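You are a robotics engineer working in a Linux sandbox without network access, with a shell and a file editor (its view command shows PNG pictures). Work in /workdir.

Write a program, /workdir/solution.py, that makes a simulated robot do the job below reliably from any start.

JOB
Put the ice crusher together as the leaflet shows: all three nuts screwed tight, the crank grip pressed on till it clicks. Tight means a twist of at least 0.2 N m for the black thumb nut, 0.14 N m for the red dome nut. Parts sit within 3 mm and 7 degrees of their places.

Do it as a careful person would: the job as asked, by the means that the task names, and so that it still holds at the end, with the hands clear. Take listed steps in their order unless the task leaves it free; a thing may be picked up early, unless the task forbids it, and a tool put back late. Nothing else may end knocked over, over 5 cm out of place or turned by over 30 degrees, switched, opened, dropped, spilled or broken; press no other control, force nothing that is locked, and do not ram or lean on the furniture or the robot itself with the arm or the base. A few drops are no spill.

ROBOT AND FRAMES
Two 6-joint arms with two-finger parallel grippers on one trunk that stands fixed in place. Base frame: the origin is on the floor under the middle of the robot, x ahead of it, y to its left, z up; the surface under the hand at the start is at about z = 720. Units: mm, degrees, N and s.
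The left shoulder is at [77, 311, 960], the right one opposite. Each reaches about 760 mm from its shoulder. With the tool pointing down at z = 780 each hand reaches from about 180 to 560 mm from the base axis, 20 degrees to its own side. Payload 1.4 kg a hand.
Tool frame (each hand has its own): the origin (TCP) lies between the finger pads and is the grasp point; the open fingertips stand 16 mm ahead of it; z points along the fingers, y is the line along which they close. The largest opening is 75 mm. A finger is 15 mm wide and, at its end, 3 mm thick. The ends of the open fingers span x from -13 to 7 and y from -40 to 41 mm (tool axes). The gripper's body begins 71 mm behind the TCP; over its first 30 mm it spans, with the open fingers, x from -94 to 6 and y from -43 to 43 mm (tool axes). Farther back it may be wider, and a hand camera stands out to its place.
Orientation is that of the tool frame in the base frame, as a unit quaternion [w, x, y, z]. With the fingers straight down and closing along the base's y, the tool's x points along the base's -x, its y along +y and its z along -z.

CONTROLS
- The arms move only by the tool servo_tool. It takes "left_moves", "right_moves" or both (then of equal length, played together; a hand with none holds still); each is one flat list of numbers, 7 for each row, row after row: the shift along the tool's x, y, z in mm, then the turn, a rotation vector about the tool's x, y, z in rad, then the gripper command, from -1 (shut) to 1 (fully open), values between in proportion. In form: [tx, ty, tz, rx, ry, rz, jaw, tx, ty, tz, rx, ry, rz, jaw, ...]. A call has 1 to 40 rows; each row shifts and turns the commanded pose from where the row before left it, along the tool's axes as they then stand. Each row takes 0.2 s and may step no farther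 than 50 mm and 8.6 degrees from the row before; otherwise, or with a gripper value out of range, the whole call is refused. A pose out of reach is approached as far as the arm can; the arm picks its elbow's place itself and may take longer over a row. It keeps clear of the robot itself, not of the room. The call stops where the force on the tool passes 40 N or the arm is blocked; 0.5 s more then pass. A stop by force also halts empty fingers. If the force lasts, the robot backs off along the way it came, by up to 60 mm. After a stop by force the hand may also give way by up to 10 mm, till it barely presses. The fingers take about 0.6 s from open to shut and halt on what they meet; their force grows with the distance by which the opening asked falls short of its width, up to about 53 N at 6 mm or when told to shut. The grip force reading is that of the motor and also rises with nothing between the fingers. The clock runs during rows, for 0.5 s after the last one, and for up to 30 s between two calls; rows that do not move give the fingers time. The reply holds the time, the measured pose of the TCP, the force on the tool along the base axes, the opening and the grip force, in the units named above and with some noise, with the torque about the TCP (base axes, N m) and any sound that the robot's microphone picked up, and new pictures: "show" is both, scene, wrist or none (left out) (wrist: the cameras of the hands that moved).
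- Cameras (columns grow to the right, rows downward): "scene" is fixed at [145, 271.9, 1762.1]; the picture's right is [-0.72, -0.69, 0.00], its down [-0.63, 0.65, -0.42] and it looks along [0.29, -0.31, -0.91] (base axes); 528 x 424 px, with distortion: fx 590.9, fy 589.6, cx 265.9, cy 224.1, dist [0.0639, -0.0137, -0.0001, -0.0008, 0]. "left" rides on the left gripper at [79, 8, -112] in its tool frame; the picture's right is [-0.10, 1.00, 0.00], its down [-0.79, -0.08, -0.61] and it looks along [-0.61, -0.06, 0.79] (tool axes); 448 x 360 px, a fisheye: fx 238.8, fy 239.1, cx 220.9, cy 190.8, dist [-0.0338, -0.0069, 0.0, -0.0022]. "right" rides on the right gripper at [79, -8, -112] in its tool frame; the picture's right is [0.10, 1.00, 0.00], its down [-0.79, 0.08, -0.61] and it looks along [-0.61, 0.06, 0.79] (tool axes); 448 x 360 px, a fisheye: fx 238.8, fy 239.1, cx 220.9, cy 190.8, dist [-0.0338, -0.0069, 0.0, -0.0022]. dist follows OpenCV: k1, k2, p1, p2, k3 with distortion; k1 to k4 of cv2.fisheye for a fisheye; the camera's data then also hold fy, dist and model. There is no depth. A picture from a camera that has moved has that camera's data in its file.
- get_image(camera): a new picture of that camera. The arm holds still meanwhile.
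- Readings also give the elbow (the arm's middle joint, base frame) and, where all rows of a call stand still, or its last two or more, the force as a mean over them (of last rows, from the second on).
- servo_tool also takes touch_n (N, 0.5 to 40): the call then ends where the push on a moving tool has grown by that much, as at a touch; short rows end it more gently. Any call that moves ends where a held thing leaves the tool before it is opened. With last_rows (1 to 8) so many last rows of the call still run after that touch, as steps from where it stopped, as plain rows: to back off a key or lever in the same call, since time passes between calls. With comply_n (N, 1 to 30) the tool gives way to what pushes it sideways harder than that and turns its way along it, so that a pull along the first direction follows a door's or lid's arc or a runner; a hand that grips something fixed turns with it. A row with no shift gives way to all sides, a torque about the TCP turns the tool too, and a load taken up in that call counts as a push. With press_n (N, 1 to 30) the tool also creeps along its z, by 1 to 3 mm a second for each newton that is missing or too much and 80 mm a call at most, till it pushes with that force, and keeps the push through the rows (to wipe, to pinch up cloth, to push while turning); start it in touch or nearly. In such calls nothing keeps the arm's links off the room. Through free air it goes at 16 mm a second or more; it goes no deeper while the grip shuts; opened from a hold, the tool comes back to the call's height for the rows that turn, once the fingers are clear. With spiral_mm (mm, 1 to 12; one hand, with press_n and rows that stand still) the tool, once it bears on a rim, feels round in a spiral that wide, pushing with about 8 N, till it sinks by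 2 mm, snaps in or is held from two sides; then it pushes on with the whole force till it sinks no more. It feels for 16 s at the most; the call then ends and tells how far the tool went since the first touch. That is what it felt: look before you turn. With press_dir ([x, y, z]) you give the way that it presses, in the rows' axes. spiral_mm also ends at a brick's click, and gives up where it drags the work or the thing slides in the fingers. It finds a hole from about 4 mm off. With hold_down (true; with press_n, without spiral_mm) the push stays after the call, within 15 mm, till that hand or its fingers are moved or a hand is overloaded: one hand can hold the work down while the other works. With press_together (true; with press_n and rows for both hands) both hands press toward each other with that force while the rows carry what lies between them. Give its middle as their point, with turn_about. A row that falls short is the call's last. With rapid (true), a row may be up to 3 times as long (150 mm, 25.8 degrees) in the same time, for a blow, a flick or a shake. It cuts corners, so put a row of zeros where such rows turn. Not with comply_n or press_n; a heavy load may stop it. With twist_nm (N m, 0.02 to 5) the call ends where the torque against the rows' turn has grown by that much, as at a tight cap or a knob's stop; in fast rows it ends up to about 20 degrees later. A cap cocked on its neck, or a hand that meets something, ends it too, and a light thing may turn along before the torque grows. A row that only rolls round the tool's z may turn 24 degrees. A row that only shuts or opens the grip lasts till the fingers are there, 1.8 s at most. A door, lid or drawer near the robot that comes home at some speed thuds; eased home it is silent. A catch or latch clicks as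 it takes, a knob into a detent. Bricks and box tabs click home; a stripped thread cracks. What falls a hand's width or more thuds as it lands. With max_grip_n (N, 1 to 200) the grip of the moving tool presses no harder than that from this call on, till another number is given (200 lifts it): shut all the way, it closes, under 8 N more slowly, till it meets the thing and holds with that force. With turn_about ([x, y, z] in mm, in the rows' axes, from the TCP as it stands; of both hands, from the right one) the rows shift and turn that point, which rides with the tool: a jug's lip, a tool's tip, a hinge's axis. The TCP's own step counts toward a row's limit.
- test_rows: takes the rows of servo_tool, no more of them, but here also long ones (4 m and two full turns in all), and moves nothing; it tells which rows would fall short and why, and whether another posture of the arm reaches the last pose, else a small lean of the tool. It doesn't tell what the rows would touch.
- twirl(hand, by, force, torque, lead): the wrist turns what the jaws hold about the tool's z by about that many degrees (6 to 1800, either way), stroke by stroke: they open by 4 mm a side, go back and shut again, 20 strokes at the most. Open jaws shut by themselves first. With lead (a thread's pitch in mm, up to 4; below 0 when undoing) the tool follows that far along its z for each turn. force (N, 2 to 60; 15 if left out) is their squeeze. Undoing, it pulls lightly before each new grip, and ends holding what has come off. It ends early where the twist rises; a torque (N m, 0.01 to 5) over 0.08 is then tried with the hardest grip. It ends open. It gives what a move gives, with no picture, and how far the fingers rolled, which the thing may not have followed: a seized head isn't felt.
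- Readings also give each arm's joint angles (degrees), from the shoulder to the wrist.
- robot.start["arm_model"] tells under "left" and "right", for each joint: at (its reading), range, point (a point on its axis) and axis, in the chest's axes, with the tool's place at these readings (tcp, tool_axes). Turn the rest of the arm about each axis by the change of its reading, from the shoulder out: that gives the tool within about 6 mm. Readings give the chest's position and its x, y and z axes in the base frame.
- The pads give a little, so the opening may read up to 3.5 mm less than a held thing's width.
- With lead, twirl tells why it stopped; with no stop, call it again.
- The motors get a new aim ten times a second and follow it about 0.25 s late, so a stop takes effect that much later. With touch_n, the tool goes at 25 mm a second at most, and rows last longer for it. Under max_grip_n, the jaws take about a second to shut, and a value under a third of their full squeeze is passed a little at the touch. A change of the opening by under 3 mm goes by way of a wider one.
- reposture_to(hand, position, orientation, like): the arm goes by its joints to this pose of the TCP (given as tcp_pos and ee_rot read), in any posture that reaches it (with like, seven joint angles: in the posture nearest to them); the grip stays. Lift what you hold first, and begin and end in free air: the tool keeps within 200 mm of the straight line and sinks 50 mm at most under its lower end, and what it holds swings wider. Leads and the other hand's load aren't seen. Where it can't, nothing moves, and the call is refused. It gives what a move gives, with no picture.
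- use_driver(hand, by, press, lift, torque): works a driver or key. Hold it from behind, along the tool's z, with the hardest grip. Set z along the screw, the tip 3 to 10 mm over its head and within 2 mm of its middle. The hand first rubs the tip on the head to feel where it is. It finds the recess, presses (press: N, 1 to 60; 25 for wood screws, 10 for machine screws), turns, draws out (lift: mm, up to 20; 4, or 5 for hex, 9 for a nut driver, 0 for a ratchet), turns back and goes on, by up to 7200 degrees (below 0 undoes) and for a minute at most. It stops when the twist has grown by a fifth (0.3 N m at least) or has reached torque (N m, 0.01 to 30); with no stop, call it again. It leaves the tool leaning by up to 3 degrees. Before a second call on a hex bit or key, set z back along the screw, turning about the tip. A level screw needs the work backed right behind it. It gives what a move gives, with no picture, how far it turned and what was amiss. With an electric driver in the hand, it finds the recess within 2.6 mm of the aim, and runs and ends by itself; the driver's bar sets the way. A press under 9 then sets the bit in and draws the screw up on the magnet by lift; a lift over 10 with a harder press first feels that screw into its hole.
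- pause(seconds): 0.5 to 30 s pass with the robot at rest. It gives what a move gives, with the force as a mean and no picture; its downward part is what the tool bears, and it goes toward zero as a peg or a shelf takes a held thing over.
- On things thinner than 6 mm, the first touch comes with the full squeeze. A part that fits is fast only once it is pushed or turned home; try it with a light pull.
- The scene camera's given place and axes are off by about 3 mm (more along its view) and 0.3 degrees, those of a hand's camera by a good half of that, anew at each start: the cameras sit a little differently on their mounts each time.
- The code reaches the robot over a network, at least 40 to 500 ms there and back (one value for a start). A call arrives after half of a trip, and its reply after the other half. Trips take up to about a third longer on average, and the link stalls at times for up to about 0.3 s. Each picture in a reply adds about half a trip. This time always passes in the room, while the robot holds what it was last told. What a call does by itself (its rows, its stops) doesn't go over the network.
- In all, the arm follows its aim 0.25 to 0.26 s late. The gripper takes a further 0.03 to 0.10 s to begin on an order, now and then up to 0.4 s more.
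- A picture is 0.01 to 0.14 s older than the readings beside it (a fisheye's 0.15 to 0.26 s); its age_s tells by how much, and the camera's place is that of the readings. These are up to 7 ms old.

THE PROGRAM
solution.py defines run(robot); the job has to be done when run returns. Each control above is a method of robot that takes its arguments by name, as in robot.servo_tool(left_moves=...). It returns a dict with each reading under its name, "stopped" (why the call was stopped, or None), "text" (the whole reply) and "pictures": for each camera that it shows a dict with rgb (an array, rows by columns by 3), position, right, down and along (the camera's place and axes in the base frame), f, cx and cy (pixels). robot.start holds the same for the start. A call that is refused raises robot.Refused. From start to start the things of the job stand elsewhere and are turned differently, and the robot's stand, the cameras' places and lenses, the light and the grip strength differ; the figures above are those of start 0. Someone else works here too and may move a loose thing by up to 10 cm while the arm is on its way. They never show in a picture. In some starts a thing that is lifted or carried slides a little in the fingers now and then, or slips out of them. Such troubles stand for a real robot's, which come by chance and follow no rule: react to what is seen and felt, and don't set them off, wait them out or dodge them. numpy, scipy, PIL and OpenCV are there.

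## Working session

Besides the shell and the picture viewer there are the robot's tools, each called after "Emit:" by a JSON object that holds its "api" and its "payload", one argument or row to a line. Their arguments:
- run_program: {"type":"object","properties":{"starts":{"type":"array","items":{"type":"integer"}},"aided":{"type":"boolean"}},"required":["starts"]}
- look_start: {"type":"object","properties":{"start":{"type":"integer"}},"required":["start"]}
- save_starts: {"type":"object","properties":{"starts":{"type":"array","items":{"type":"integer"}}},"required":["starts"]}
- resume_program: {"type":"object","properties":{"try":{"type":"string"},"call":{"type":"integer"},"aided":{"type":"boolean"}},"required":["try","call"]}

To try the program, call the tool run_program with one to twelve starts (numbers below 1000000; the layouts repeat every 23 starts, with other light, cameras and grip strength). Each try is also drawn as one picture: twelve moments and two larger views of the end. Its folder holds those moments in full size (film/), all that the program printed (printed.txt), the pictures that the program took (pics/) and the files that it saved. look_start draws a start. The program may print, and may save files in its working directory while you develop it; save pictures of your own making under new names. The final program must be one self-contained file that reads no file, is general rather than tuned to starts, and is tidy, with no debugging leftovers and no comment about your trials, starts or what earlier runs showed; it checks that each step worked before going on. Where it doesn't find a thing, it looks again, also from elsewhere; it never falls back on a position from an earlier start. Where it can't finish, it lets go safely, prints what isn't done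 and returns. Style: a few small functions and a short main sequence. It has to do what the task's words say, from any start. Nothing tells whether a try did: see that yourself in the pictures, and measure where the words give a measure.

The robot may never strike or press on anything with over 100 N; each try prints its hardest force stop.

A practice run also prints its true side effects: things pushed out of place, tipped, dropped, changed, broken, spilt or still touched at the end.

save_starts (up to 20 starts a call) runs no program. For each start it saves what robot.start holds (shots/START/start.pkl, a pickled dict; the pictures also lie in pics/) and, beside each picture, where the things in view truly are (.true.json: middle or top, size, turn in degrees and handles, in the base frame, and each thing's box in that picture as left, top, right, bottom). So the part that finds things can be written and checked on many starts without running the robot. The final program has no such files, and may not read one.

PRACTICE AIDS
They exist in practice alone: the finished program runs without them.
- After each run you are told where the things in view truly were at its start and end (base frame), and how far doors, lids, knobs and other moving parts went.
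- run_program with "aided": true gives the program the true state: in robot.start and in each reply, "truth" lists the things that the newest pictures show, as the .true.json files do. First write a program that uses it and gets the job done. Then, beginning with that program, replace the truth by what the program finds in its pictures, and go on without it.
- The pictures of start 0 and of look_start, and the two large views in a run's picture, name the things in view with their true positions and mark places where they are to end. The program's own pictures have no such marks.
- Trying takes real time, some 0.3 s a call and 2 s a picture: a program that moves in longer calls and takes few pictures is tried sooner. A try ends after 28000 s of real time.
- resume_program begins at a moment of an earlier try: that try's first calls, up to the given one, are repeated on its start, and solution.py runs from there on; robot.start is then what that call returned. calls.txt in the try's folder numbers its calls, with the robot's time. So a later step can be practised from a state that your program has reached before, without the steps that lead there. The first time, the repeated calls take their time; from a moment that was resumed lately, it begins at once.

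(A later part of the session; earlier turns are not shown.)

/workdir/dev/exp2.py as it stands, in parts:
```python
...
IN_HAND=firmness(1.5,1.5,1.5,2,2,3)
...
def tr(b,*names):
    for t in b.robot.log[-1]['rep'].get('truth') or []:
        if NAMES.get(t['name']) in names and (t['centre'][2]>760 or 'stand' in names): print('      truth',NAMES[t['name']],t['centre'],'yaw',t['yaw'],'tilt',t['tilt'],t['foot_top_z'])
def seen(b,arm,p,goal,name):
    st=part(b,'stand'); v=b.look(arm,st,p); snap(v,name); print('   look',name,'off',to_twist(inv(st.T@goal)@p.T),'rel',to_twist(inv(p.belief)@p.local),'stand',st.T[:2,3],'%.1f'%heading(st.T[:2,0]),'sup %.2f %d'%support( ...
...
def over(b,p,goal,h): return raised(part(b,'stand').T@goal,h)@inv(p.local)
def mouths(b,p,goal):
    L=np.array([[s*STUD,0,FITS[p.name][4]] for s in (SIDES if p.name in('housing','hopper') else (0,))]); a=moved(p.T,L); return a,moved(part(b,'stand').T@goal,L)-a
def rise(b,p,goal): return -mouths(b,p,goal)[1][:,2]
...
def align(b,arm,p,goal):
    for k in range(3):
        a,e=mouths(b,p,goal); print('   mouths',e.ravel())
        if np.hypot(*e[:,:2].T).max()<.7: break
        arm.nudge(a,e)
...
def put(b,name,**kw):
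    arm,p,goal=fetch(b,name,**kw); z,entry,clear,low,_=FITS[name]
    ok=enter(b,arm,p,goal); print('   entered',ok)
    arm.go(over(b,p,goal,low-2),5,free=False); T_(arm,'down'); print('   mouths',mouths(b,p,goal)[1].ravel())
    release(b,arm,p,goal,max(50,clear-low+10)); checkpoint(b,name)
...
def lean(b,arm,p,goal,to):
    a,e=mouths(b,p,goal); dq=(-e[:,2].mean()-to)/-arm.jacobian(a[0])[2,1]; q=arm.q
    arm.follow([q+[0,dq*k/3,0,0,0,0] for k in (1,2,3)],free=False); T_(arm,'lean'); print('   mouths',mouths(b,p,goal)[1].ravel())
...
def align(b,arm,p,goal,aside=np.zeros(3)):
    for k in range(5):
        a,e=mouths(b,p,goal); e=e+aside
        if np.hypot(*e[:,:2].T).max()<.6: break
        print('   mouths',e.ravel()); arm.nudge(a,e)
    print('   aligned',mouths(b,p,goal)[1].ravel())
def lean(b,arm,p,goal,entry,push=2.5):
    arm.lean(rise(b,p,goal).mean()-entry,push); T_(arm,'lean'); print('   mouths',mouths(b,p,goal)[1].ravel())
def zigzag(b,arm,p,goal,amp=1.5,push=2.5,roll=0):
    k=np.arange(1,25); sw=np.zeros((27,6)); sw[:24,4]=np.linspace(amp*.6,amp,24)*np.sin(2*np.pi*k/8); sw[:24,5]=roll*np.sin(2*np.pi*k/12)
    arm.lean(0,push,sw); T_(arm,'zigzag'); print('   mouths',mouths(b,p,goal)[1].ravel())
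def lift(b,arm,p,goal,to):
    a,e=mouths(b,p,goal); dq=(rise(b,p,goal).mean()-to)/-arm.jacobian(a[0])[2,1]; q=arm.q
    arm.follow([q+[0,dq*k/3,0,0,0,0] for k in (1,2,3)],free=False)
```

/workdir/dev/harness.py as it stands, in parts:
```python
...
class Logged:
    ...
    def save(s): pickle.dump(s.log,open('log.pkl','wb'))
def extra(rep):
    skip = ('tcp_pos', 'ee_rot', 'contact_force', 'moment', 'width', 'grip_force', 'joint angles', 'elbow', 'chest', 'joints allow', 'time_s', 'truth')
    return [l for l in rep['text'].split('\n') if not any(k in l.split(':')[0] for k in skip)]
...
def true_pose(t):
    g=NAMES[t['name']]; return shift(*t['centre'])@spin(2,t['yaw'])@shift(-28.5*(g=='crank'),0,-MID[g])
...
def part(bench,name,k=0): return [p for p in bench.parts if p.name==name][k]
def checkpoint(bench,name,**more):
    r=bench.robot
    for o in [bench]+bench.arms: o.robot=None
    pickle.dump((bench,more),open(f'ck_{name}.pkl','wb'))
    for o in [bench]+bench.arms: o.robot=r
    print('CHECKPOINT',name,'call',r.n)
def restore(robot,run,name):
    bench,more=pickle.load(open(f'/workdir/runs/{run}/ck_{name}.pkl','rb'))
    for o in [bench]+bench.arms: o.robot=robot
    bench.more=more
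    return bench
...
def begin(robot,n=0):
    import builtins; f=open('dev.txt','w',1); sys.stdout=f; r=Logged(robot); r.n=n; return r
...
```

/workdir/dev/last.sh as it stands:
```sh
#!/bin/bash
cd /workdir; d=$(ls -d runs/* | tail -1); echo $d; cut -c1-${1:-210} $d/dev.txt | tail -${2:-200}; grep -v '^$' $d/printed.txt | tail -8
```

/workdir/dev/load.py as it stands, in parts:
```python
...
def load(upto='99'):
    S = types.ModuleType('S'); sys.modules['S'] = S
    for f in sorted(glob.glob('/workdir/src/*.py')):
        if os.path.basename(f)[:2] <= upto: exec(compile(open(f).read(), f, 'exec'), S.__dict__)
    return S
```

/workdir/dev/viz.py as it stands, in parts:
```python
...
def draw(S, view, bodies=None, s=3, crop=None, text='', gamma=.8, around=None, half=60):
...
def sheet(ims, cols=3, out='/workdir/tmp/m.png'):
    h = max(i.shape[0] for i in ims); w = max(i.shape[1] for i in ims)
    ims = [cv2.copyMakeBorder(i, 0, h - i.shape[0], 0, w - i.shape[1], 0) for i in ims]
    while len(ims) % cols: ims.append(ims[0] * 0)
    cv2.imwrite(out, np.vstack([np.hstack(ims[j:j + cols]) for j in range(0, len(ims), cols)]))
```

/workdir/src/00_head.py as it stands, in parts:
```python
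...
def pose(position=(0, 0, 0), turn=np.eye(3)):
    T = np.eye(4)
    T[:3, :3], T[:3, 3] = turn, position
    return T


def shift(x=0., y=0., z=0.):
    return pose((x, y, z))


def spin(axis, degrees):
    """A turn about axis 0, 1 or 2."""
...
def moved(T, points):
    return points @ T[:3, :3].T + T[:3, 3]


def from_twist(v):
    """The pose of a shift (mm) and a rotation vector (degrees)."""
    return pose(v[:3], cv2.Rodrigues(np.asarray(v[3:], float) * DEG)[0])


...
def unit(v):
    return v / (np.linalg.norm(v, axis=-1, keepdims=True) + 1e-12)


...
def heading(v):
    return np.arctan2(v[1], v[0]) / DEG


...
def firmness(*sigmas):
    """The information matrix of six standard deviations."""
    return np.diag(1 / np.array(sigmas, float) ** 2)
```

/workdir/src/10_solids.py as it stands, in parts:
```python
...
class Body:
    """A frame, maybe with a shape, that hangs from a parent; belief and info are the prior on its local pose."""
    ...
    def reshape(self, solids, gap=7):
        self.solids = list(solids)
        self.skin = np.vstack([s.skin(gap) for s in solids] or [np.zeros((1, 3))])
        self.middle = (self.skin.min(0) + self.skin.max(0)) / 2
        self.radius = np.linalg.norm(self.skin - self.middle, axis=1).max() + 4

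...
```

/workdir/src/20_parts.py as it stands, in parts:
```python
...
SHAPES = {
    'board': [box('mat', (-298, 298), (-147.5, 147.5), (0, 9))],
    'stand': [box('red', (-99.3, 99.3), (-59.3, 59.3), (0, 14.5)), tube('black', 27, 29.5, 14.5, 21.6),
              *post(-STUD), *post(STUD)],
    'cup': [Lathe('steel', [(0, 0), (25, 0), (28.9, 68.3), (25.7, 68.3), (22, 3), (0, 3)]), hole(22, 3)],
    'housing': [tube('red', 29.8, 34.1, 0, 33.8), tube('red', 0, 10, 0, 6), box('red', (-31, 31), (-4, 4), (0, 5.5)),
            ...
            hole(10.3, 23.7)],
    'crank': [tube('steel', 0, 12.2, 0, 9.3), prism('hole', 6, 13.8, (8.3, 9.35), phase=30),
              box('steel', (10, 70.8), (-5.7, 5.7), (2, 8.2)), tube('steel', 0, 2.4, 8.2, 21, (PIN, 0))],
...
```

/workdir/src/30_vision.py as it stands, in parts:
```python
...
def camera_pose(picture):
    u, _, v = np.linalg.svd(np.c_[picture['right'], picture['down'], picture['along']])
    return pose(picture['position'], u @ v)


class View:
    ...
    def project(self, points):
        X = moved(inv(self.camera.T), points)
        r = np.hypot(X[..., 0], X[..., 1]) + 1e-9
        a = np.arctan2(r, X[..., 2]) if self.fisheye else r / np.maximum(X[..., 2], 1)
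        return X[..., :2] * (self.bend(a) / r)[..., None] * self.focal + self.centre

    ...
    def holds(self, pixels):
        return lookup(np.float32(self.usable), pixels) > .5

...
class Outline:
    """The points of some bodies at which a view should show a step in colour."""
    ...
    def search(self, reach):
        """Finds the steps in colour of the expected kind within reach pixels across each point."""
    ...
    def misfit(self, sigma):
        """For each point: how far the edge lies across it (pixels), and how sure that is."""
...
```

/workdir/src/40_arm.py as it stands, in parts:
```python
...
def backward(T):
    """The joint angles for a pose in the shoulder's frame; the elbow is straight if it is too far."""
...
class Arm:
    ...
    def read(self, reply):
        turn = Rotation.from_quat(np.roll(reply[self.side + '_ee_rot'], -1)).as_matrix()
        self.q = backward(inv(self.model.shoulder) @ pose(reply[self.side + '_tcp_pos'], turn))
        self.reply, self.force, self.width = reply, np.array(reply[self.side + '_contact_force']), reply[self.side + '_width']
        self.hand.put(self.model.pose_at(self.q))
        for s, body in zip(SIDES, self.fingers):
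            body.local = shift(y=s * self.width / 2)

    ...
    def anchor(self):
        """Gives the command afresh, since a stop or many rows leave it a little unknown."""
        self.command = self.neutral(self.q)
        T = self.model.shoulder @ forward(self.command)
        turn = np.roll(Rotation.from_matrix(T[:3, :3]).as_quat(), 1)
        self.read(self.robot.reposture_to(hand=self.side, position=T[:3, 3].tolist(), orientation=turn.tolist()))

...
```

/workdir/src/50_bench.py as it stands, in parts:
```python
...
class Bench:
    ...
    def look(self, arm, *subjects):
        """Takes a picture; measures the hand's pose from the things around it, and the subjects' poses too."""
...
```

```bash
cd /workdir; cat > dev/t_c2.py <<'E'
from exp2 import *
class Fake:
    def get_image(s,camera): return s.rep
r=Fake(); b=restore(r,'017_start23','crank_over'); L=pickle.load(open('/workdir/runs/019_start23/log.pkl','rb'))
arm=b.arms[1]; p=part(b,'crank'); st=part(b,'stand'); ims=[]
k=0
for e in L:
    if e['call']!='get_image': arm.read(e['rep']); continue
    r.rep=e['rep']; v=b.look(arm,st,p); k+=1
    t=[t for t in e['rep']['truth'] if 'crank arm' in t['name']][0]
    print(k,'hub est',p.T[:3,3],'yaw %.1f'%heading(p.T[:2,0]),'zaxis',p.T[:3,2]/DEG,'truth',t['centre'],t['yaw'],t['tilt'],t['foot_top_z'],'hub28.5',true_pose(t)[:3,3], 'cam',v.camera.T[:3,3].round())
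    if k in (1,2,4,6): ims.append(viz.draw(S,v,[x for x in v.bodies if x.solids],8,around=p.T[:3,3],half=45,text=k))
viz.sheet(ims,2)
E
rm -f tmp/m.png; cd dev; python3 t_c2.py
```

```text
1 hub est [479.12  14.81 943.82] yaw 108.7 zaxis [ 0.57  1.56 57.27] truth [468.0, 47.0, 952.0] 109.0 3 [938.0, 965.0] hub28.5 [477.28  20.05 941.  ] cam [ 471. -114. 1023.]
2 hub est [481.06  15.26 936.67] yaw 108.9 zaxis [ 1.03  1.78 57.26] truth [471.0, 47.0, 944.0] 110.0 3 [931.0, 958.0] hub28.5 [480.75  20.22 933.  ] cam [ 473. -113. 1016.]
3 hub est [480.02  15.45 941.86] yaw 109.2 zaxis [-0.41  0.17 57.29] truth [469.0, 47.0, 950.0] 110.0 2 [937.0, 962.0] hub28.5 [478.75  20.22 939.  ] cam [ 471. -116. 1018.]
4 hub est [481.54  16.01 936.42] yaw 109.3 zaxis [-0.27  0.58 57.29] truth [470.0, 47.0, 945.0] 110.0 2 [932.0, 957.0] hub28.5 [479.75  20.22 934.  ] cam [ 473. -114. 1013.]
5 hub est [480.58  18.77 946.83] yaw 113.5 zaxis [-0.85 -0.84 57.28] truth [467.0, 50.0, 955.0] 115.0 1 [943.0, 967.0] hub28.5 [479.04  24.17 944.  ] cam [ 482. -114. 1020.]
6 hub est [482.26  13.62 936.51] yaw 113.1 zaxis [-0.14  1.87 57.27] truth [469.0, 44.0, 944.0] 114.0 4 [930.0, 958.0] hub28.5 [480.59  17.96 933.  ] cam [ 482. -116. 1016.]
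7 hub est [482.26  14.48 938.98] yaw 105.4 zaxis [ 0.11  0.33 57.29] truth [473.0, 46.0, 947.0] 106.0 2 [935.0, 959.0] hub28.5 [480.86  18.6  936.  ] cam [ 465. -116. 1015.]
8 hub est [481.85  15.67 936.56] yaw 106.0 zaxis [ 1.05 -0.06 57.29] truth [472.0, 48.0, 945.0] 107.0 2 [933.0, 957.0] hub28.5 [480.33  20.75 934.  ] cam [ 466. -115. 1012.]
9 hub est [480.12  14.15 941.04] yaw 116.6 zaxis [-0.08  0.26 57.3 ] truth [465.0, 44.0, 949.0] 118.0 2 [936.0, 962.0] hub28.5 [478.38  18.84 938.  ] cam [ 488. -118. 1016.]
10 hub est [481.    15.14 936.59] yaw 116.8 zaxis [ 0.07  0.51 57.29] truth [466.0, 44.0, 945.0] 118.0 2 [932.0, 957.0] hub28.5 [479.38  18.84 934.  ] cam [ 489. -116. 1012.]
11 hub est [481.71  15.49 940.65] yaw 101.3 zaxis [ 0.    0.41 57.29] truth [475.0, 48.0, 949.0] 102.0 2 [936.0, 961.0] hub28.5 [480.93  20.12 938.  ] cam [ 455. -114. 1015.]
12 hub est [481.28  15.29 936.62] yaw 101.3 zaxis [ 0.46  0.65 57.29] truth [475.0, 48.0, 945.0] 102.0 2 [932.0, 957.0] hub28.5 [480.93  20.12 934.  ] cam [ 455. -114. 1012.]
```

View /workdir/tmp/m.png

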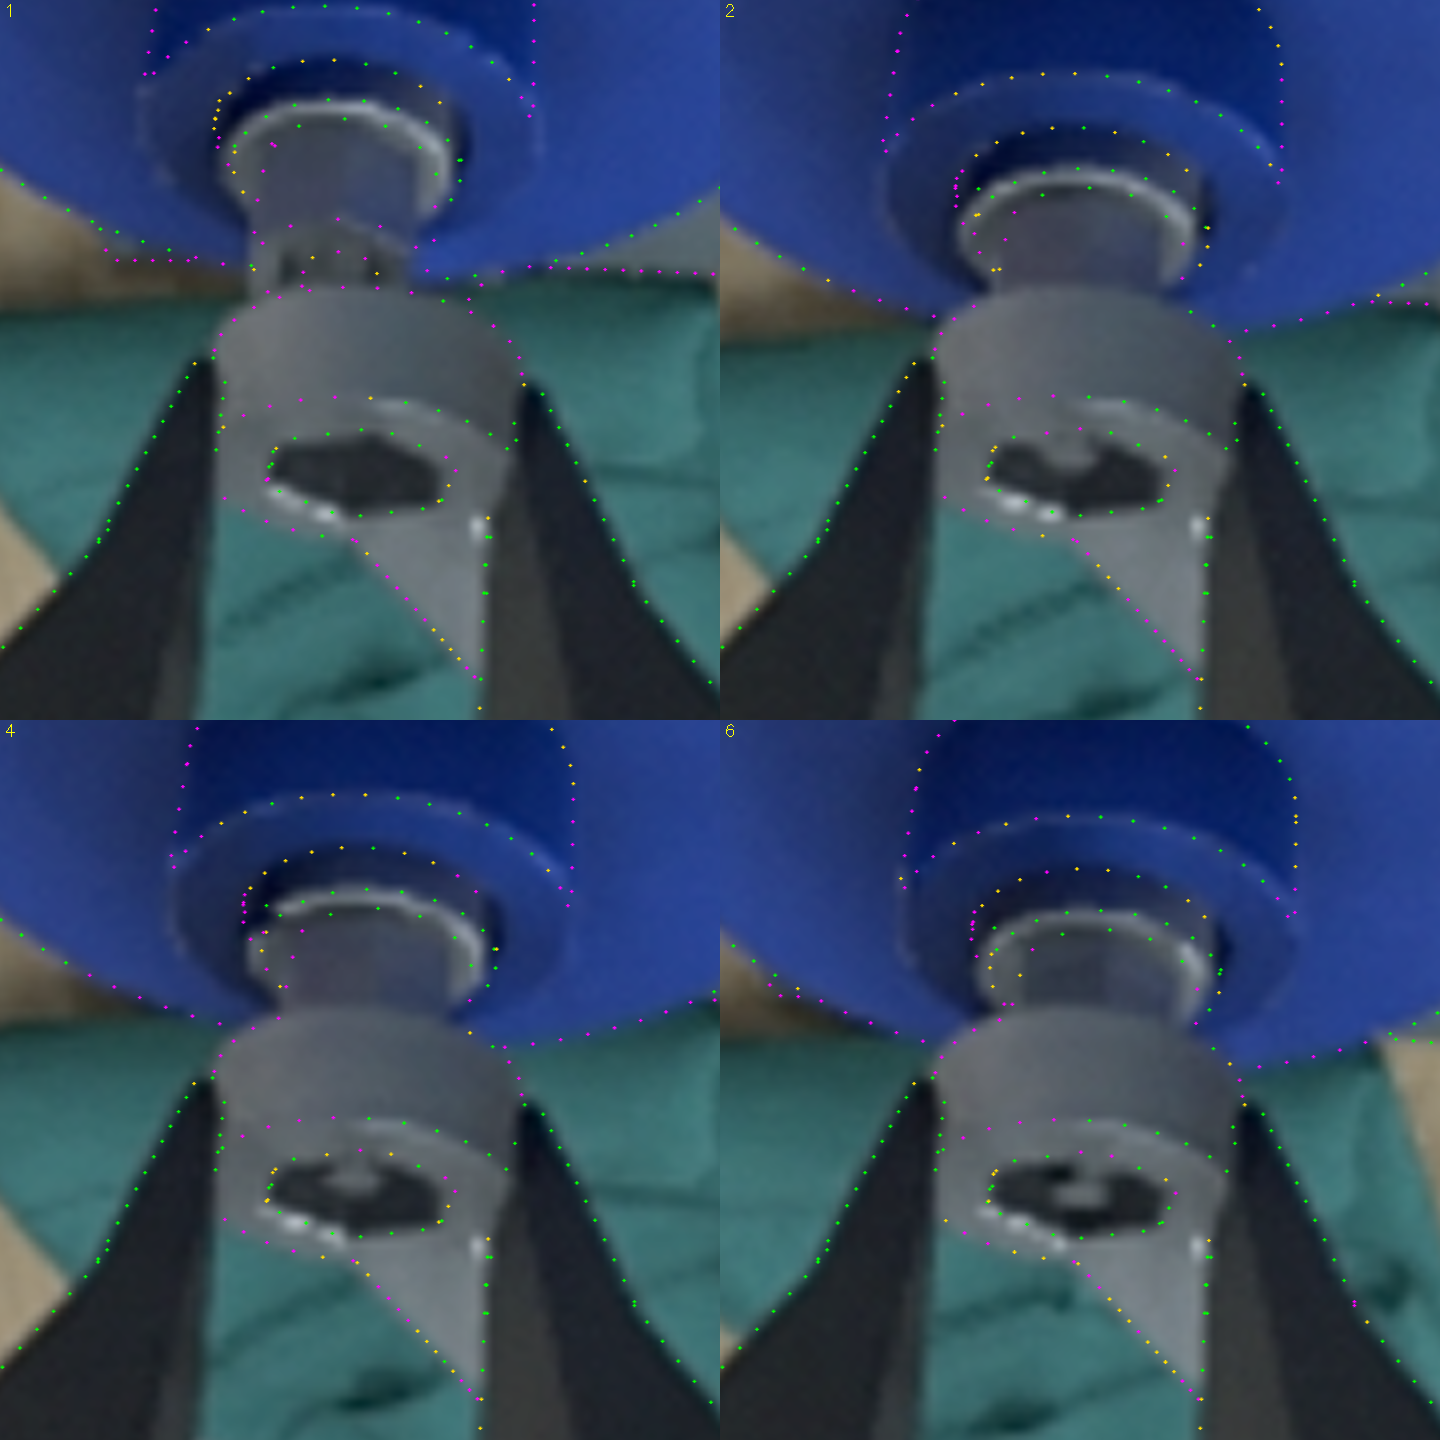

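```bash
cd /workdir; cat >> dev/exp2.py <<'E'
def touched(b,arm,p,goal,entry):
    a,e=mouths(b,p,goal); ray=unit(a.mean(0)-arm.camera.T[:3,3]); s=(entry+e[:,2].mean())/ray[2]
    own=np.r_[p.T[:3,:3].T@ray,0,0,0]
    p.put(inv(arm.hand.T)@shift(*ray*s)@p.T,arm.hand,IN_HAND+np.outer(own,own)/.2**2); print('   depth %.1f'%s,'mouths',mouths(b,p,goal)[1].ravel())
E
sed -i "s/'crank': \[tube('steel', 0, 12.2, 0, 9.3), prism('hole', 6, 13.8, (8.3, 9.35), phase=30),/'crank': [tube('steel', 0, 12.4, 0, 9.8), prism('hole', 6, 13.8, (8.8, 9.85), phase=30),/" src/20_parts.py
cat > solution.py <<'E'
import sys; sys.path.insert(0,'/workdir/dev')
from exp2 import *
def run(robot):
    robot=begin(robot,400); b=restore(robot,'017_start23','crank_over'); st=part(b,'stand'); arm=b.arms[1]; p=part(b,'crank'); goal0=b.more['goal']; p.reshape(SHAPES['crank'])
    try:
        arm.sag=np.zeros(6); arm.weight=.6; b.arms[0].weight=0; arm.anchor(); first=True
        for ang in (19,19,27,4,34):
            goal=goal0@spin(2,ang); print('=== ang',ang)
            arm.go(over(b,p,goal,16),8,2); b.look(arm,st,p)
            for k in range(4):
                align(b,arm,p,goal); lean(b,arm,p,goal,10,2)
                if rise(b,p,goal)[0]>7:
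                    seen(b,arm,p,goal,'c_%d_%d'%(ang,k))
                    if rise(b,p,goal)[0]>8.7: touched(b,arm,p,goal,9.7)
                    if np.hypot(*mouths(b,p,goal)[1][0,:2])<1.5: zigzag(b,arm,p,goal,2,2,0 if k<2 else 12)
                if rise(b,p,goal)[0]<7: break
                lift(b,arm,p,goal,12.5)
            if rise(b,p,goal)[0]<7: lean(b,arm,p,goal,0,3)
            seen(b,arm,p,goal,'c_%d'%ang); tr(b,'rotor')
            if first and rise(b,p,goal)[0]<3: checkpoint(b,'crank_on',goal=goal); first=False
            lift(b,arm,p,goal,10); lift(b,arm,p,goal,17)
    finally: robot.save()
E
```

```text
(no output)
```

Emit:
{"api": "resume_program", "payload": {
  "try": "017_start23",
  "call": 400,
  "aided": true
}}

```text
start 23: the program ran to its end; ended at 1334 s after 138 calls; force stops 1, the hardest at 40 N; side effects: mill crank is still touched; picture: runs/020_start23/film.png
truly, at the start (base frame, mm): crusher stand middle [482.0, 14.0, 803.0], turned -90.0 degrees; steel catch cup middle [540.0, 184.0, 763.0], turned 3.0 degrees; red mill housing middle [467.0, 259.0, 792.0], turned 0.0 degrees; brass bush middle [618.0, 175.0, 726.0], turned -36.0 degrees; toothed ring middle [326.0, 73.0, 748.0], turned 4.0 degrees; toothed rotor middle [596.0, 11.0, 769.0], turned -100.0 degrees; white hopper middle [467.0, -231.0, 754.0], turned 0.0 degrees; blue hopper lid middle [347.0, -151.0, 741.0], turned 180.0 degrees; crank arm middle [263.0, -52.0, 738.0], turned 124.0 degrees; black thumb nut middle [333.0, -17.0, 736.0], turned -151.0 degrees; black thumb nut middle [427.0, 160.0, 736.0], turned 49.0 degrees; red dome nut middle [236.0, -173.0, 730.0], turned 64.0 degrees; black crank grip middle [587.0, 120.0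, 737.0], turned -174.0 degrees; crusher parts board middle [422.0, 14.0, 724.0], turned -90.0 degrees; teal t-shirt middle [490.0, 478.0, 734.0]
truly, at the end (base frame, mm): crusher stand middle [482.0, 14.0, 803.0], turned -90.0 degrees; steel catch cup middle [483.0, 14.0, 779.0], turned 0.0 degrees; red mill housing middle [481.0, 15.0, 882.0], turned -90.0 degrees; toothed rotor middle [481.0, 14.0, 886.0], turned -124.0 degrees; white hopper middle [481.0, 15.0, 878.0], turned 90.0 degrees; blue hopper lid middle [481.0, 14.0, 909.0], turned -150.0 degrees; crank arm middle [492.0, 57.0, 968.0], turned 124.0 degrees; black thumb nut middle [482.0, -64.0, 872.0], turned -74.0 degrees; black thumb nut middle [482.0, 92.0, 872.0], turned 56.0 degrees; red dome nut middle [236.0, -173.0, 730.0], turned 64.0 degrees; black crank grip middle [587.0, 120.0, 737.0], turned -174.0 degrees; crusher parts board middle [422.0, 14.0, 724.0], turned -90.0 degrees; leaflet middle [746.0, -70.0, 853.0], turned -91.0 degrees; teal t-shirt middle [490.0, 478.0, 734.0]
```

```bash
cd /workdir; dev/last.sh 150 400 | grep -v '^   mouths' | sed 's/ sag \[[^]]*\]//; s/ rel .*sup/ sup/' | cut -c1-130
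```

```text
runs/020_start23
=== ang 19
   aligned [ -1.15  -1.34 -12.29]
lean       t 1046.0 p [482.5  12.  952.9] lead [-0.   2.   0.   0.6 -0.   0. ] F [-2.5 -0.9  1.7] w 22.0 
   look c_19_0 off [ 1.07 -1.16 11.18  0.49  1.6  -0.96] sup 0.36 67 est [473.32
      truth crank [471.0, 48.0, 944.0] yaw 110.0 tilt 3 [931.0, 958.0]
   depth 2.8 mouths [-0.91 -3.79 -9.7 ]
   aligned [-0.76  0.27 -9.12]
lean       t 1063.7 p [481.8   8.  949.5] lead [ 0.   1.3  0.1  0.9 -0.2  0. ] F [-1.6 -1.6  0.8] w 22.0 
lean       t 1065.9 p [482.6   8.4 944.3] lead [ 0.   2.2  0.3  1.  -0.5  0.1] F [-2.  -1.4  3.5] w 22.0 
   look c_19 off [ 0.08 -0.42  0.59  1.94  2.01 -1.19] sup 0.28 56 est [473.36  
      truth crank [471.0, 44.0, 935.0] yaw 110.0 tilt 5 [920.0, 949.0]
      truth rotor [481.0, 15.0, 886.0] yaw -130.0 tilt 0 [837.0, 935.0]
CHECKPOINT crank_on call 420
=== ang 19
   aligned [ -0.56  -0.02 -11.88]
lean       t 1080.7 p [480.2   8.5 952.5] lead [-0.1  2.  -0.7  1.1 -0.4 -0.1] F [-6.1 -3.6 -0.3] w 22.0 
   look c_19_0 off [ 0.13  0.47 10.05  0.39  0.81 -0.11] sup 0.40 66 est [471.44
      truth crank [469.0, 43.0, 945.0] yaw 111.0 tilt 2 [932.0, 958.0]
   depth 0.7 mouths [ 0.45 -0.56 -9.7 ]
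zigzag     t 1088.8 p [481.6   9.  953.5] lead [ 0.   1.5  0.3  0.7 -0.3  0.1] F [-3.  -1.6  3.2] w 22.0 
   aligned [ -0.96  -0.41 -10.16]
lean       t 1105.4 p [481.    8.5 951.5] lead [-0.1  1.4  0.1  0.7 -0.1  0.1] F [1.7 0.2 2.2] w 22.0 
   look c_19_1 off [ 0.2   0.25  7.34  0.75  0.9  -0.01] sup 0.38 62 est [471.69  
      truth crank [469.0, 43.0, 942.0] yaw 111.0 tilt 3 [929.0, 955.0]
zigzag     t 1113.0 p [481.7   8.3 944.5] lead [-0.   1.3 -0.7  1.8  0.   0. ] F [-0.6 -1.   1.5] w 22.0 
lean       t 1115.3 p [482.4   9.2 943.6] lead [-0.1  2.   0.2  1.  -0.4 -0. ] F [3.5 1.1 6.5] w 22.0 
   look c_19 off [ 0.32 -0.94  0.02  0.33  0.52  0.42] sup 0.21 52 est [472.65  
      truth crank [471.0, 43.0, 935.0] yaw 111.0 tilt 3 [922.0, 948.0]
      truth rotor [481.0, 15.0, 886.0] yaw -130.0 tilt 0 [837.0, 935.0]
=== ang 27
   aligned [ -1.75  -2.54 -10.44]
lean       t 1138.7 p [483.1  11.1 952.9] lead [-0.1  1.9 -0.1  1.4 -0.7 -0.1] F [-6.3 -4.2  0.2] w 22.0 
   look c_27_0 off [ 1.3  -2.51  9.81 -0.54  1.4  -0.59] sup 0.43 65 est [469.92
      truth crank [468.0, 43.0, 944.0] yaw 119.0 tilt 3 [931.0, 958.0]
   depth 0.2 mouths [-1.62 -2.5  -9.7 ]
   aligned [ -1.19  -0.45 -10.39]
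lean       t 1157.1 p [482.1   8.6 952.7] lead [-0.1  1.8  0.1  1.2 -0.4  0.1] F [-10.2  -6.1  -2.1] w 22.0 
   look c_27_1 off [ 0.48 -0.21  9.02  0.07  1.89 -0.05] sup 0.44 65 est [468.16  40.8
      truth crank [466.0, 41.0, 943.0] yaw 119.0 tilt 4 [930.0, 957.0]
   depth -1.3 mouths [-0.04  0.61 -9.7 ]
zigzag     t 1164.7 p [482.2   8.6 946.6] lead [-0.1  1.3 -0.1  1.7 -0.3  0.1] F [-6.1 -3.5 -2.5] w 22.0 
lean       t 1166.9 p [483.    8.8 944. ] lead [ 0.   2.3  0.3  1.4 -0.7 -0. ] F [0.9 0.5 4.8] w 22.0 
   look c_27 off [-0.42  0.33  0.61  0.61  1.62  0.68] sup 0.29 52 est [468.07  
      truth crank [466.0, 41.0, 935.0] yaw 119.0 tilt 4 [921.0, 948.0]
      truth rotor [481.0, 14.0, 886.0] yaw -124.0 tilt 0 [837.0, 935.0]
=== ang 4
   aligned [  0.42   0.1  -10.98]
lean       t 1193.4 p [479.1   7.8 951.9] lead [ 0.   1.8 -0.   0.7 -0.2  0.1] F [-5.4 -2.6 -0.3] w 22.0 
   look c_4_0 off [ 0.31  1.12 10.34  1.14  1.29 -0.11] sup 0.46 62 est [478.72 
      truth crank [477.0, 46.0, 945.0] yaw 95.0 tilt 2 [932.0, 957.0]
   depth 1.3 mouths [ 0.77 -1.27 -9.7 ]
zigzag     t 1201.4 p [479.7   8.8 953.4] lead [-0.1  1.7  0.3  0.8 -0.   0.1] F [3.8 2.6 4.7] w 22.0 
   aligned [ -0.31  -0.2  -11.05]
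lean       t 1214.8 p [478.4   7.5 953.5] lead [-0.1  2.1 -0.3  1.  -0.3 -0.1] F [-1.6 -2.2  2.5] w 21.9 
   look c_4_1 off [-0.46  0.28  9.9   0.62  2.04  0.27] sup 0.46 63 est [478.66 
      truth crank [478.0, 44.0, 945.0] yaw 95.0 tilt 3 [931.0, 958.0]
   depth 0.4 mouths [ 0.12  0.16 -9.7 ]
zigzag     t 1222.5 p [479.6   8.2 953.5] lead [-0.   1.8  0.1  1.2 -0.2  0.1] F [-4.9 -3.6  1.5] w 21.9 
   aligned [  0.06  -0.46 -13.9 ]
lean       t 1237.1 p [478.1   7.4 953.6] lead [ 0.1  2.  -0.2  0.7 -0.3 -0.1] F [-6.1 -3.4  0.6] w 21.9 
   look c_4_2 off [0.72 1.48 9.83 0.85 1.98 0.86] sup 0.49 64 est [477.63  43.3 
      truth crank [476.0, 45.0, 945.0] yaw 95.0 tilt 3 [931.0, 958.0]
   depth 0.3 mouths [ 1.46 -0.81 -9.7 ]
   aligned [ -0.36  -0.21 -11.18]
lean       t 1246.5 p [478.5   6.9 953.9] lead [-0.   1.9  0.1  0.5 -0.2 -0. ] F [-1.4 -1.3  2.1] w 21.9 
   look c_4_3 off [-0.74  0.1   9.69  0.36  2.47  0.76] sup 0.46 64 est [478.45 
      truth crank [477.0, 43.0, 944.0] yaw 95.0 tilt 3 [931.0, 958.0]
   depth -0.0 mouths [ 0.05  0.75 -9.7 ]
zigzag     t 1254.1 p [478.8   9.3 953.2] lead [-0.2  1.7  0.2  1.  -0.3  0.8] F [-2.9 -2.3  1.8] w 21.9 
   look c_4 off [3.37 0.91 9.83 0.11 2.55 2.06] sup 0.47 63 est [477.25  46.01 9
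      truth crank [476.0, 48.0, 944.0] yaw 96.0 tilt 3 [931.0, 958.0]
      truth rotor [481.0, 14.0, 886.0] yaw -124.0 tilt 0 [837.0, 935.0]
=== ang 34
   aligned [  0.4    0.37 -20.94]
lean       t 1278.4 p [482.9   6.8 953.4] lead [ 0.   1.2  1.4 -0.2 -0.5  0. ] F [ 2.  -0.1  4.6] w 21.9 
   look c_34_0 off [-0.98  1.31  9.07 -0.1   0.12 -1.14] sup 0.55 62 est [465.71
      truth crank [463.0, 37.0, 945.0] yaw 124.0 tilt 2 [933.0, 957.0]
   depth -1.3 mouths [ 0.33  2.68 -9.7 ]
   aligned [  0.34   0.36 -29.48]
lean       t 1292.9 p [482.8   8.7 953. ] lead [-0.   1.6  0.6  0.2 -0.5  0. ] F [5.6 1.6 6.8] w 21.9 
   look c_34_1 off [ 0.79  2.14  9.69  0.4  -0.25 -1.36] sup 0.57 63 est [464.58
      truth crank [461.0, 39.0, 945.0] yaw 124.0 tilt 1 [934.0, 957.0]
   depth -0.0 mouths [ 2.21  0.58 -9.7 ]
   aligned [ -0.19   0.44 -10.85]
lean       t 1303.4 p [484.2   8.3 952.5] lead [-0.   1.7  0.6  0.2 -0.2 -0.1] F [-2.2 -1.2  2.6] w 21.9 
   look c_34_2 off [ 0.17 -0.01  9.73 -0.11  0.26 -1.6 ] sup 0.56 63 est [466.53
      truth crank [463.0, 40.0, 945.0] yaw 124.0 tilt 1 [933.0, 957.0]
   depth 0.1 mouths [ 0.1 -0.2 -9.7]
zigzag     t 1311.0 p [484.5  11.3 952.7] lead [-0.   1.1  1.6  0.  -0.9  0.2] F [2.9 0.4 5.7] w 21.9 
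   aligned [-23.63 -14.64 -33.82]
lean       t 1326.0 p [501.   17.9 951.4] lead [0. 0. 0. 0. 0. 0.] F [9.  4.9 0.7] w 21.8 stopped in row 2 (right hand): the forc
   look c_34_3 off [ -1.56 -24.41  19.77  -5.85   0.97  -1.93] sup 0.52 70 est [
      truth crank [484.0, 52.0, 962.0] yaw 124.0 tilt 7 [948.0, 976.0]
   depth 22.6 mouths [-18.47 -32.52  -9.7 ]
   look c_34 off [ 16.46 -34.16  36.54  -9.42  -0.23  -0.29] sup 0.44 67 est [48
      truth crank [483.0, 51.0, 979.0] yaw 124.0 tilt 8 [964.0, 993.0]
      truth rotor [481.0, 14.0, 886.0] yaw -124.0 tilt 0 [837.0, 935.0]
```

```bash
cd /workdir; cat > dev/t_c3.py <<'E'
from exp2 import *
L=pickle.load(open('/workdir/runs/020_start23/log.pkl','rb')); sh=shift(60,-300,960)
def q_of(r): return backward(inv(sh)@pose(r['right_tcp_pos'],Rotation.from_quat(r['right_ee_rot'],scalar_first=True).as_matrix()))
C=None
for i,e in enumerate(L):
    r=e['rep']
    if e['call']=='reposture_to': C=inv(sh)@pose(e['kw']['position'],Rotation.from_quat(e['kw']['orientation'],scalar_first=True).as_matrix())
    if e['call']=='servo_tool':
        for row in np.reshape(e['kw']['right_moves'],(-1,7)): C=C@from_twist(np.r_[row[:3],row[3:6]/DEG])
        if i>104 or i<6: print(i,len(e['kw']['right_moves'])//7,'q',q_of(r).round(1),'cmd-q',(backward(C)-q_of(r)).round(1),[l[:150] for l in extra(r) if 'mean force' not in l])
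E
cd dev; python3 t_c3.py
```

```text
1 5 q [ 33.9  45.7  45.6  64.4  23.  -46.5] cmd-q [-0.4  1.2 -1.2  0.4  1.3 -0.7] []
2 3 q [ 34.1  46.   45.   64.7  23.1 -46.6] cmd-q [-0.1  1.   0.4 -0.6  1.5  0. ] []
4 6 q [ 34.1  45.6  45.7  63.6  22.7 -46.4] cmd-q [ 0.  -0.1 -0.5 -0.6 -0.7 -0. ] []
5 9 q [ 34.1  45.8  46.1  63.7  22.6 -46.5] cmd-q [ 0.  -0.4 -0.6  0.6 -0.6  0. ] []
106 6 q [ 31.7  48.6  40.8  69.6  30.1 -62.2] cmd-q [-0.1 -0.9 -0.1 -0.1 -0.5 -0.1] []
107 9 q [ 31.8  48.3  41.4  70.3  30.  -62.1] cmd-q [-0.1  0.2 -1.   1.1 -0.7 -0. ] []
108 9 q [ 31.9  48.7  40.   70.3  29.7 -62.2] cmd-q [-0.1 -0.5  1.1 -0.8 -0.6  0.1] []
109 9 q [ 31.9  48.5  39.4  71.8  29.7 -62.3] cmd-q [ 0.   0.   0.2  0.2 -0.9  0. ] []
110 9 q [ 31.9  48.4  39.2  71.8  29.3 -62.3] cmd-q [-0.  -0.  -0.1 -0.9 -0.4  0. ] []
111 7 q [ 31.9  50.5  37.9  72.5  29.6 -62.3] cmd-q [ 0.   1.2  1.4 -0.2 -0.5  0. ] []
113 5 q [ 31.8  50.   38.2  72.5  29.7 -62.3] cmd-q [ 0.1 -2.   0.5 -0.5  0.3  0. ] []
114 6 q [ 31.9  50.   37.1  72.3  30.  -62.2] cmd-q [-0.1 -0.1  0.7 -0.8  1.5 -0.1] []
115 9 q [ 31.9  50.1  36.8  73.3  30.2 -62.2] cmd-q [-0.  -0.3  0.   0.1  1.3  0. ] []
116 9 q [ 31.9  49.9  35.2  73.5  30.2 -62.2] cmd-q [ 0.   0.1  1.3 -1.1  0.3 -0. ] []
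117 6 q [ 31.9  49.4  35.7  74.   30.3 -62.2] cmd-q [ 0.   0.4 -0.8  0.6  0.2 -0. ] []
118 7 q [ 31.9  52.   35.2  74.1  30.6 -62.2] cmd-q [-0.   1.6  0.6  0.2 -0.5  0. ] []
120 5 q [ 31.9  50.7  36.7  73.2  30.5 -62.1] cmd-q [ 0.  -0.9 -1.2  0.5  0.4 -0.1] []
121 9 q [ 31.9  51.1  36.3  72.5  30.5 -62.3] cmd-q [ 0.  -0.6  0.1 -0.5 -0.7  0.1] []
122 9 q [ 31.9  51.4  36.1  73.3  30.4 -62.3] cmd-q [ 0.  -0.4 -0.   0.3 -0.5  0. ] []
123 7 q [ 31.9  51.8  35.7  73.4  30.3 -62.2] cmd-q [-0.   1.7  0.6  0.2 -0.2 -0.1] []
125 28 q [ 32.   52.5  34.6  73.6  31.  -62.4] cmd-q [-0.   1.1  1.6  0.  -0.9  0.2] []
126 5 q [ 31.9  51.9  33.2  74.5  30.9 -62.4] cmd-q [ 0.  -1.4  1.1 -1.   0.4  0. ] []
127 6 q [ 32.   51.5  31.3  76.9  30.2 -62.4] cmd-q [-0.   0.3  1.6 -1.1 -0.6 -0.1] []
128 9 q [ 32.   52.7  29.1  77.4  29.9 -62.4] cmd-q [-0.  -1.4  2.  -1.5 -0.4  0. ] []
129 9 q [ 32.   52.6  26.8  76.2  29.9 -62.4] cmd-q [-0.  -0.1  2.   1.9  1.3 -0. ] []
130 9 q [ 32.   54.2  25.1  76.9  30.  -62.4] cmd-q [-0.  -1.8  1.4  2.9  1.2  0. ] []
131 6 q [ 32.   54.6  26.1  73.6  30.  -62.5] cmd-q [ 0.  -0.5 -1.1  7.6  0.2  0. ] []
132 7 q [ 31.9  57.3  26.1  75.   29.9 -62.4] cmd-q [ 0.   1.9  0.2 -0.7 -0.1  0. ] ['stops so far: 1, the hardest at 40 N', 'stopped in row 2 (right hand): the force on the tool passed its limit at 40 N (the readings are from after the stop); the commanded pose is now the me']
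134 5 q [ 31.9  51.8  28.7  71.9  29.8 -62.4] cmd-q [ 0.   3.3 -0.6  0.5  0.3  0.1] ['stops so far: 1, the hardest at 40 N']
136 5 q [ 31.9  52.7  29.1  70.4  29.8 -62.4] cmd-q [ 0.1  4.8 -0.1  0.8  0.2  0.1] ['stops so far: 1, the hardest at 40 N']
137 5 q [ 31.9  52.7  30.3  68.5  29.8 -62.5] cmd-q [-0.   4.2 -1.1  1.2  0.1  0. ] ['stops so far: 1, the hardest at 40 N']
```

```bash
cd /workdir; cat > dev/t_c4.py <<'E'
from exp2 import *
L=pickle.load(open('/workdir/runs/020_start23/log.pkl','rb')); sh=shift(60,-300,960)
def q_of(r): return backward(inv(sh)@pose(r['right_tcp_pos'],Rotation.from_quat(r['right_ee_rot'],scalar_first=True).as_matrix()))
b=restore(None,'017_start23','crank_over'); arm=b.arms[1]
for i,e in enumerate(L):
    r=e['rep']
    if 105<i<121:
        if e['call']=='get_image': print(i,'pic',backward(inv(sh)@camera_pose(r['pictures']['right'])@inv(arm.mount)), r['pictures']['right']['position'])
        else: print(i,'q  ',q_of(r),r['right_joint angles'],r['right_tcp_pos'],r['right_ee_rot'],r['right_elbow'])
print(L[110]['rep']['text'])
print([ (r['rep']['left_joint angles'],r['rep']['left_tcp_pos'],r['rep']['left_ee_rot']) for r in L[106:111]])
E
cd dev; python3 t_c4.py
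```

```text
106 q   [ 31.72  48.63  40.84  69.62  30.05 -62.16] [31.7, 48.7, 0.0, 40.8, 69.6, 59.9, -62.2] [483.1, 19.9, 967.6] [-0.236, 0.726, -0.614, -0.2] [247.0, -183.5, 1132.9]
107 q   [ 31.77  48.3   41.44  70.33  29.96 -62.12] [31.8, 48.5, 0.0, 41.0, 70.7, 60.1, -62.2] [479.0, 17.6, 966.4] [-0.228, 0.726, -0.617, -0.202] [244.7, -183.9, 1134.4]
108 q   [ 31.86  48.67  39.99  70.32  29.71 -62.23] [31.8, 48.6, 0.0, 40.2, 70.2, 60.3, -62.2] [482.7, 20.0, 970.7] [-0.236, 0.727, -0.613, -0.197] [244.7, -183.9, 1134.4]
109 q   [ 31.85  48.52  39.44  71.81  29.72 -62.27] [31.9, 48.5, 0.0, 39.5, 71.8, 60.4, -62.2] [479.0, 17.6, 973.4] [-0.23, 0.727, -0.615, -0.199] [244.7, -183.9, 1134.4]
110 q   [ 31.89  48.4   39.21  71.81  29.32 -62.29] [31.9, 48.3, 0.0, 39.4, 71.7, 60.7, -62.2] [480.0, 17.3, 975.3] [-0.232, 0.728, -0.615, -0.195] [244.6, -186.3, 1137.0]
111 q   [ 31.89  50.5   37.92  72.45  29.6  -62.27] [31.9, 50.3, 0.0, 38.3, 72.2, 60.3, -62.2] [480.7, 18.7, 963.2] [-0.221, 0.727, -0.618, -0.201] [249.9, -181.7, 1130.9]
112 pic [ 31.9   49.9   38.99  71.94  29.67 -62.2 ] [ 502.4 -109.1 1011.6]
113 q   [ 31.84  50.    38.18  72.48  29.67 -62.25] [31.9, 50.0, 0.0, 38.1, 72.5, 60.4, -62.2] [480.1, 18.0, 966.3] [-0.223, 0.727, -0.618, -0.201] [249.7, -183.2, 1133.8]
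114 q   [ 31.94  49.97  37.13  72.33  30.04 -62.21] [31.9, 50.1, 0.0, 37.0, 72.4, 59.9, -62.2] [481.9, 21.4, 972.6] [-0.233, 0.727, -0.613, -0.201] [251.4, -181.4, 1128.2]
115 q   [ 31.94  50.13  36.78  73.31  30.15 -62.23] [31.9, 50.0, 0.0, 36.9, 73.2, 59.8, -62.2] [479.2, 20.1, 972.0] [-0.227, 0.727, -0.615, -0.204] [248.1, -183.1, 1130.5]
116 q   [ 31.93  49.91  35.17  73.51  30.16 -62.22] [31.9, 49.8, 0.0, 35.3, 73.4, 59.8, -62.2] [482.1, 21.9, 982.3] [-0.24, 0.728, -0.611, -0.2] [248.4, -183.2, 1132.2]
117 q   [ 31.89  49.41  35.67  74.04  30.27 -62.22] [31.9, 49.5, 0.0, 35.4, 74.2, 59.8, -62.2] [479.1, 19.9, 983.6] [-0.236, 0.727, -0.612, -0.202] [245.0, -183.1, 1132.4]
118 q   [ 31.91  52.    35.22  74.11  30.55 -62.23] [31.9, 52.1, 0.0, 35.0, 74.2, 59.5, -62.2] [479.8, 21.5, 963.2] [-0.219, 0.726, -0.617, -0.21] [255.6, -182.0, 1121.3]
119 pic [ 31.95  51.66  35.78  73.97  30.51 -62.2 ] [ 503.  -106.4 1010.4]
120 q   [ 31.93  50.68  36.74  73.23  30.48 -62.12] [32.0, 51.0, 0.0, 36.1, 73.6, 59.5, -62.2] [479.0, 21.1, 967.7] [-0.224, 0.726, -0.616, -0.208] [250.5, -179.6, 1124.0]
time_s: 1276.2
left_tcp_pos: [295.3, 375.7, 981.5]
left_ee_rot: [0.085, -0.001, 0.996, -0.021]
left_contact_force: [0.4, -0.2, -0.2]
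left_mean force: [0.27, -0.08, -0.16]
left_moment: [0.02, -0.02, -0.02]
left_width: 47.6
left_grip_force: 0.2
left_joint angles: [-18.3, -4.2, 0.0, 107.4, 68.2, 84.6, -17.9]
left_elbow: [60.3, 302.3, 1225.3]
right_tcp_pos: [480.0, 17.3, 975.3]
right_ee_rot: [-0.232, 0.728, -0.615, -0.195]
right_contact_force: [-5.2, -4.5, -2.7]
right_mean force: [-4.56, -2.99, -2.56]
right_moment: [0.06, 0.04, 0.07]
right_width: 21.9
right_grip_force: 53.0
right_joint angles: [31.9, 48.3, 0.0, 39.4, 71.7, 60.7, -62.2]
right_elbow: [244.6, -186.3, 1137.0]
right joints allow a turn about the tool's z of: [20.0, -50.0]
chest position: [-0.0, 0.0, 959.8]
chest axes: [[1.0, 0.0, 0.0], [0.0, 1.0, 0.0], [0.0, 0.0, 1.0]]
[([-18.3, -4.2, 0.0, 107.4, 68.2, 84.7, -17.9], [295.4, 375.7, 981.5], [0.085, -0.001, 0.996, -0.021]), ([-18.3, -4.2, 0.0, 107.4, 68.2, 84.6, -17.9], [295.4, 375.7, 981.5], [0.085, -0.001, 0.996, -0.021]), ([-18.3, -4.2, 0.0, 107.4, 68.2, 84.6, -17.9], [295.4, 375.7, 981.5], [0.085, -0.001, 0.996, -0.021]), ([-18.3, -4.2, 0.0, 107.4, 68.2, 84.6, -17.9], [295.4, 375.7, 981.5], [0.085, -0.001, 0.996, -0.021]), ([-18.3, -4.2, 0.0, 107.4, 68.2, 84.6, -17.9], [295.3, 375.7, 981.5], [0.085, -0.001, 0.996, -0.021])]
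```

```bash
cd /workdir; cat > dev/t_c5.py <<'E'
from exp2 import *
class Fake:
    def get_image(s,camera): return s.rep
r=Fake(); b=restore(r,'017_start23','crank_over'); st=part(b,'stand'); ro=part(b,'rotor'); p=part(b,'crank'); p.reshape(SHAPES['crank']); ims=[]
def phase(v,tag,true):
    L0=ro.local; hexa=Body('h',SHAPES['rotor'][1:2],parent=ro); v.bodies=[x for x in v.bodies if x is not ro]+[hexa,Body('r',SHAPES['rotor'][::2],parent=ro)]
    sc=[]
    for a in range(0,60,5):
        ro.put(L0@spin(2,true+a-heading((st.T@L0)[:2,0])),st,firmness(.5,.5,.5,.1,.1,.01)); fit([v],[ro],v.bodies[-2:],(2,))
        o=Outline(v,[hexa],1.2).search(2); sc.append(o.misfit(.5)[1].mean())
    ro.put(L0@spin(2,true-heading((st.T@L0)[:2,0])),st); ims.append(viz.draw(S,v,'none',9,around=moved(ro.T,np.array([0,0,95.])),half=21,text=tag)); ro.put(L0,st)
    sc=np.array(sc); z=(sc*np.exp(1j*np.arange(12)/12*2*np.pi)).sum(); print(tag,sc,'%.0f %.2f'%(np.angle(z)/DEG/6,abs(z)/6),len(o.points))
L=pickle.load(open('/workdir/runs/017_start23/log.pkl','rb')); pics=[i for i,e in enumerate(L) if e['call']=='get_image']
print(len(L),pics)
b0=b
for i in pics:
    e=L[i]; side=e['kw']['camera']; arm=b.arms[side=='right']; arm.read([x for x in L[:i] if x['call']!='get_image'][-1]['rep']); r.rep=e['rep']
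    t=[t for t in e['rep']['truth'] if 'rotor' in t['name']]; lid=[t for t in e['rep']['truth'] if 'lid' in t['name']]
    if not t or i>100: continue
    keep=b.parts; b.parts=[x for x in keep if (x.name!='lid' or (lid and abs(lid[0]['centre'][2]-909)<2)) and (x.name!='crank' or arm.width<30)]
    v=b.look(arm,st); b.parts=keep
    if np.linalg.norm(v.camera.T[:3,3]-[482,14,935])<260 and v.holds(v.project(np.array([[482,14,935.]])))[0]: phase(v,'%d d%.0f'%(i,np.linalg.norm(v.camera.T[:3,3]-[482,14,935])),t[0]['yaw'])
viz.sheet(ims[:12],4)
E
rm -f tmp/m.png; cd dev; python3 t_c5.py
```

```text
175 [4, 7, 11, 13, 15, 19, 23, 41, 62, 80, 98, 124, 126, 128, 132, 134, 138, 141, 145, 148, 151, 155, 157, 160, 165, 167, 169, 171, 174]
13 d141 [0.23 0.25 0.25 0.26 0.28 0.26 0.23 0.22 0.21 0.21 0.21 0.21] 17 0.03 111
15 d144 [0.24 0.24 0.24 0.26 0.29 0.3  0.28 0.25 0.23 0.23 0.23 0.24] 23 0.03 106
19 d142 [0.17 0.2  0.21 0.18 0.2  0.23 0.22 0.19 0.18 0.17 0.16 0.16] 23 0.02 111
23 d144 [0.23 0.25 0.26 0.25 0.27 0.28 0.27 0.25 0.24 0.22 0.22 0.22] 22 0.03 108
41 d143 [0.25 0.25 0.26 0.24 0.23 0.25 0.23 0.23 0.24 0.24 0.22 0.23] 12 0.01 71
62 d143 [0.22 0.23 0.22 0.18 0.12 0.23 0.24 0.25 0.25 0.23 0.22 0.22] -15 0.03 80
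80 d144 [0.29 0.29 0.32 0.38 0.41 0.38 0.35 0.32 0.3  0.29 0.29 0.31] 21 0.05 27
98 d142 [0.25 0.26 0.34 0.21 0.14 0.29 0.32 0.32 0.29 0.27 0.26 0.27] -19 0.03 27
```

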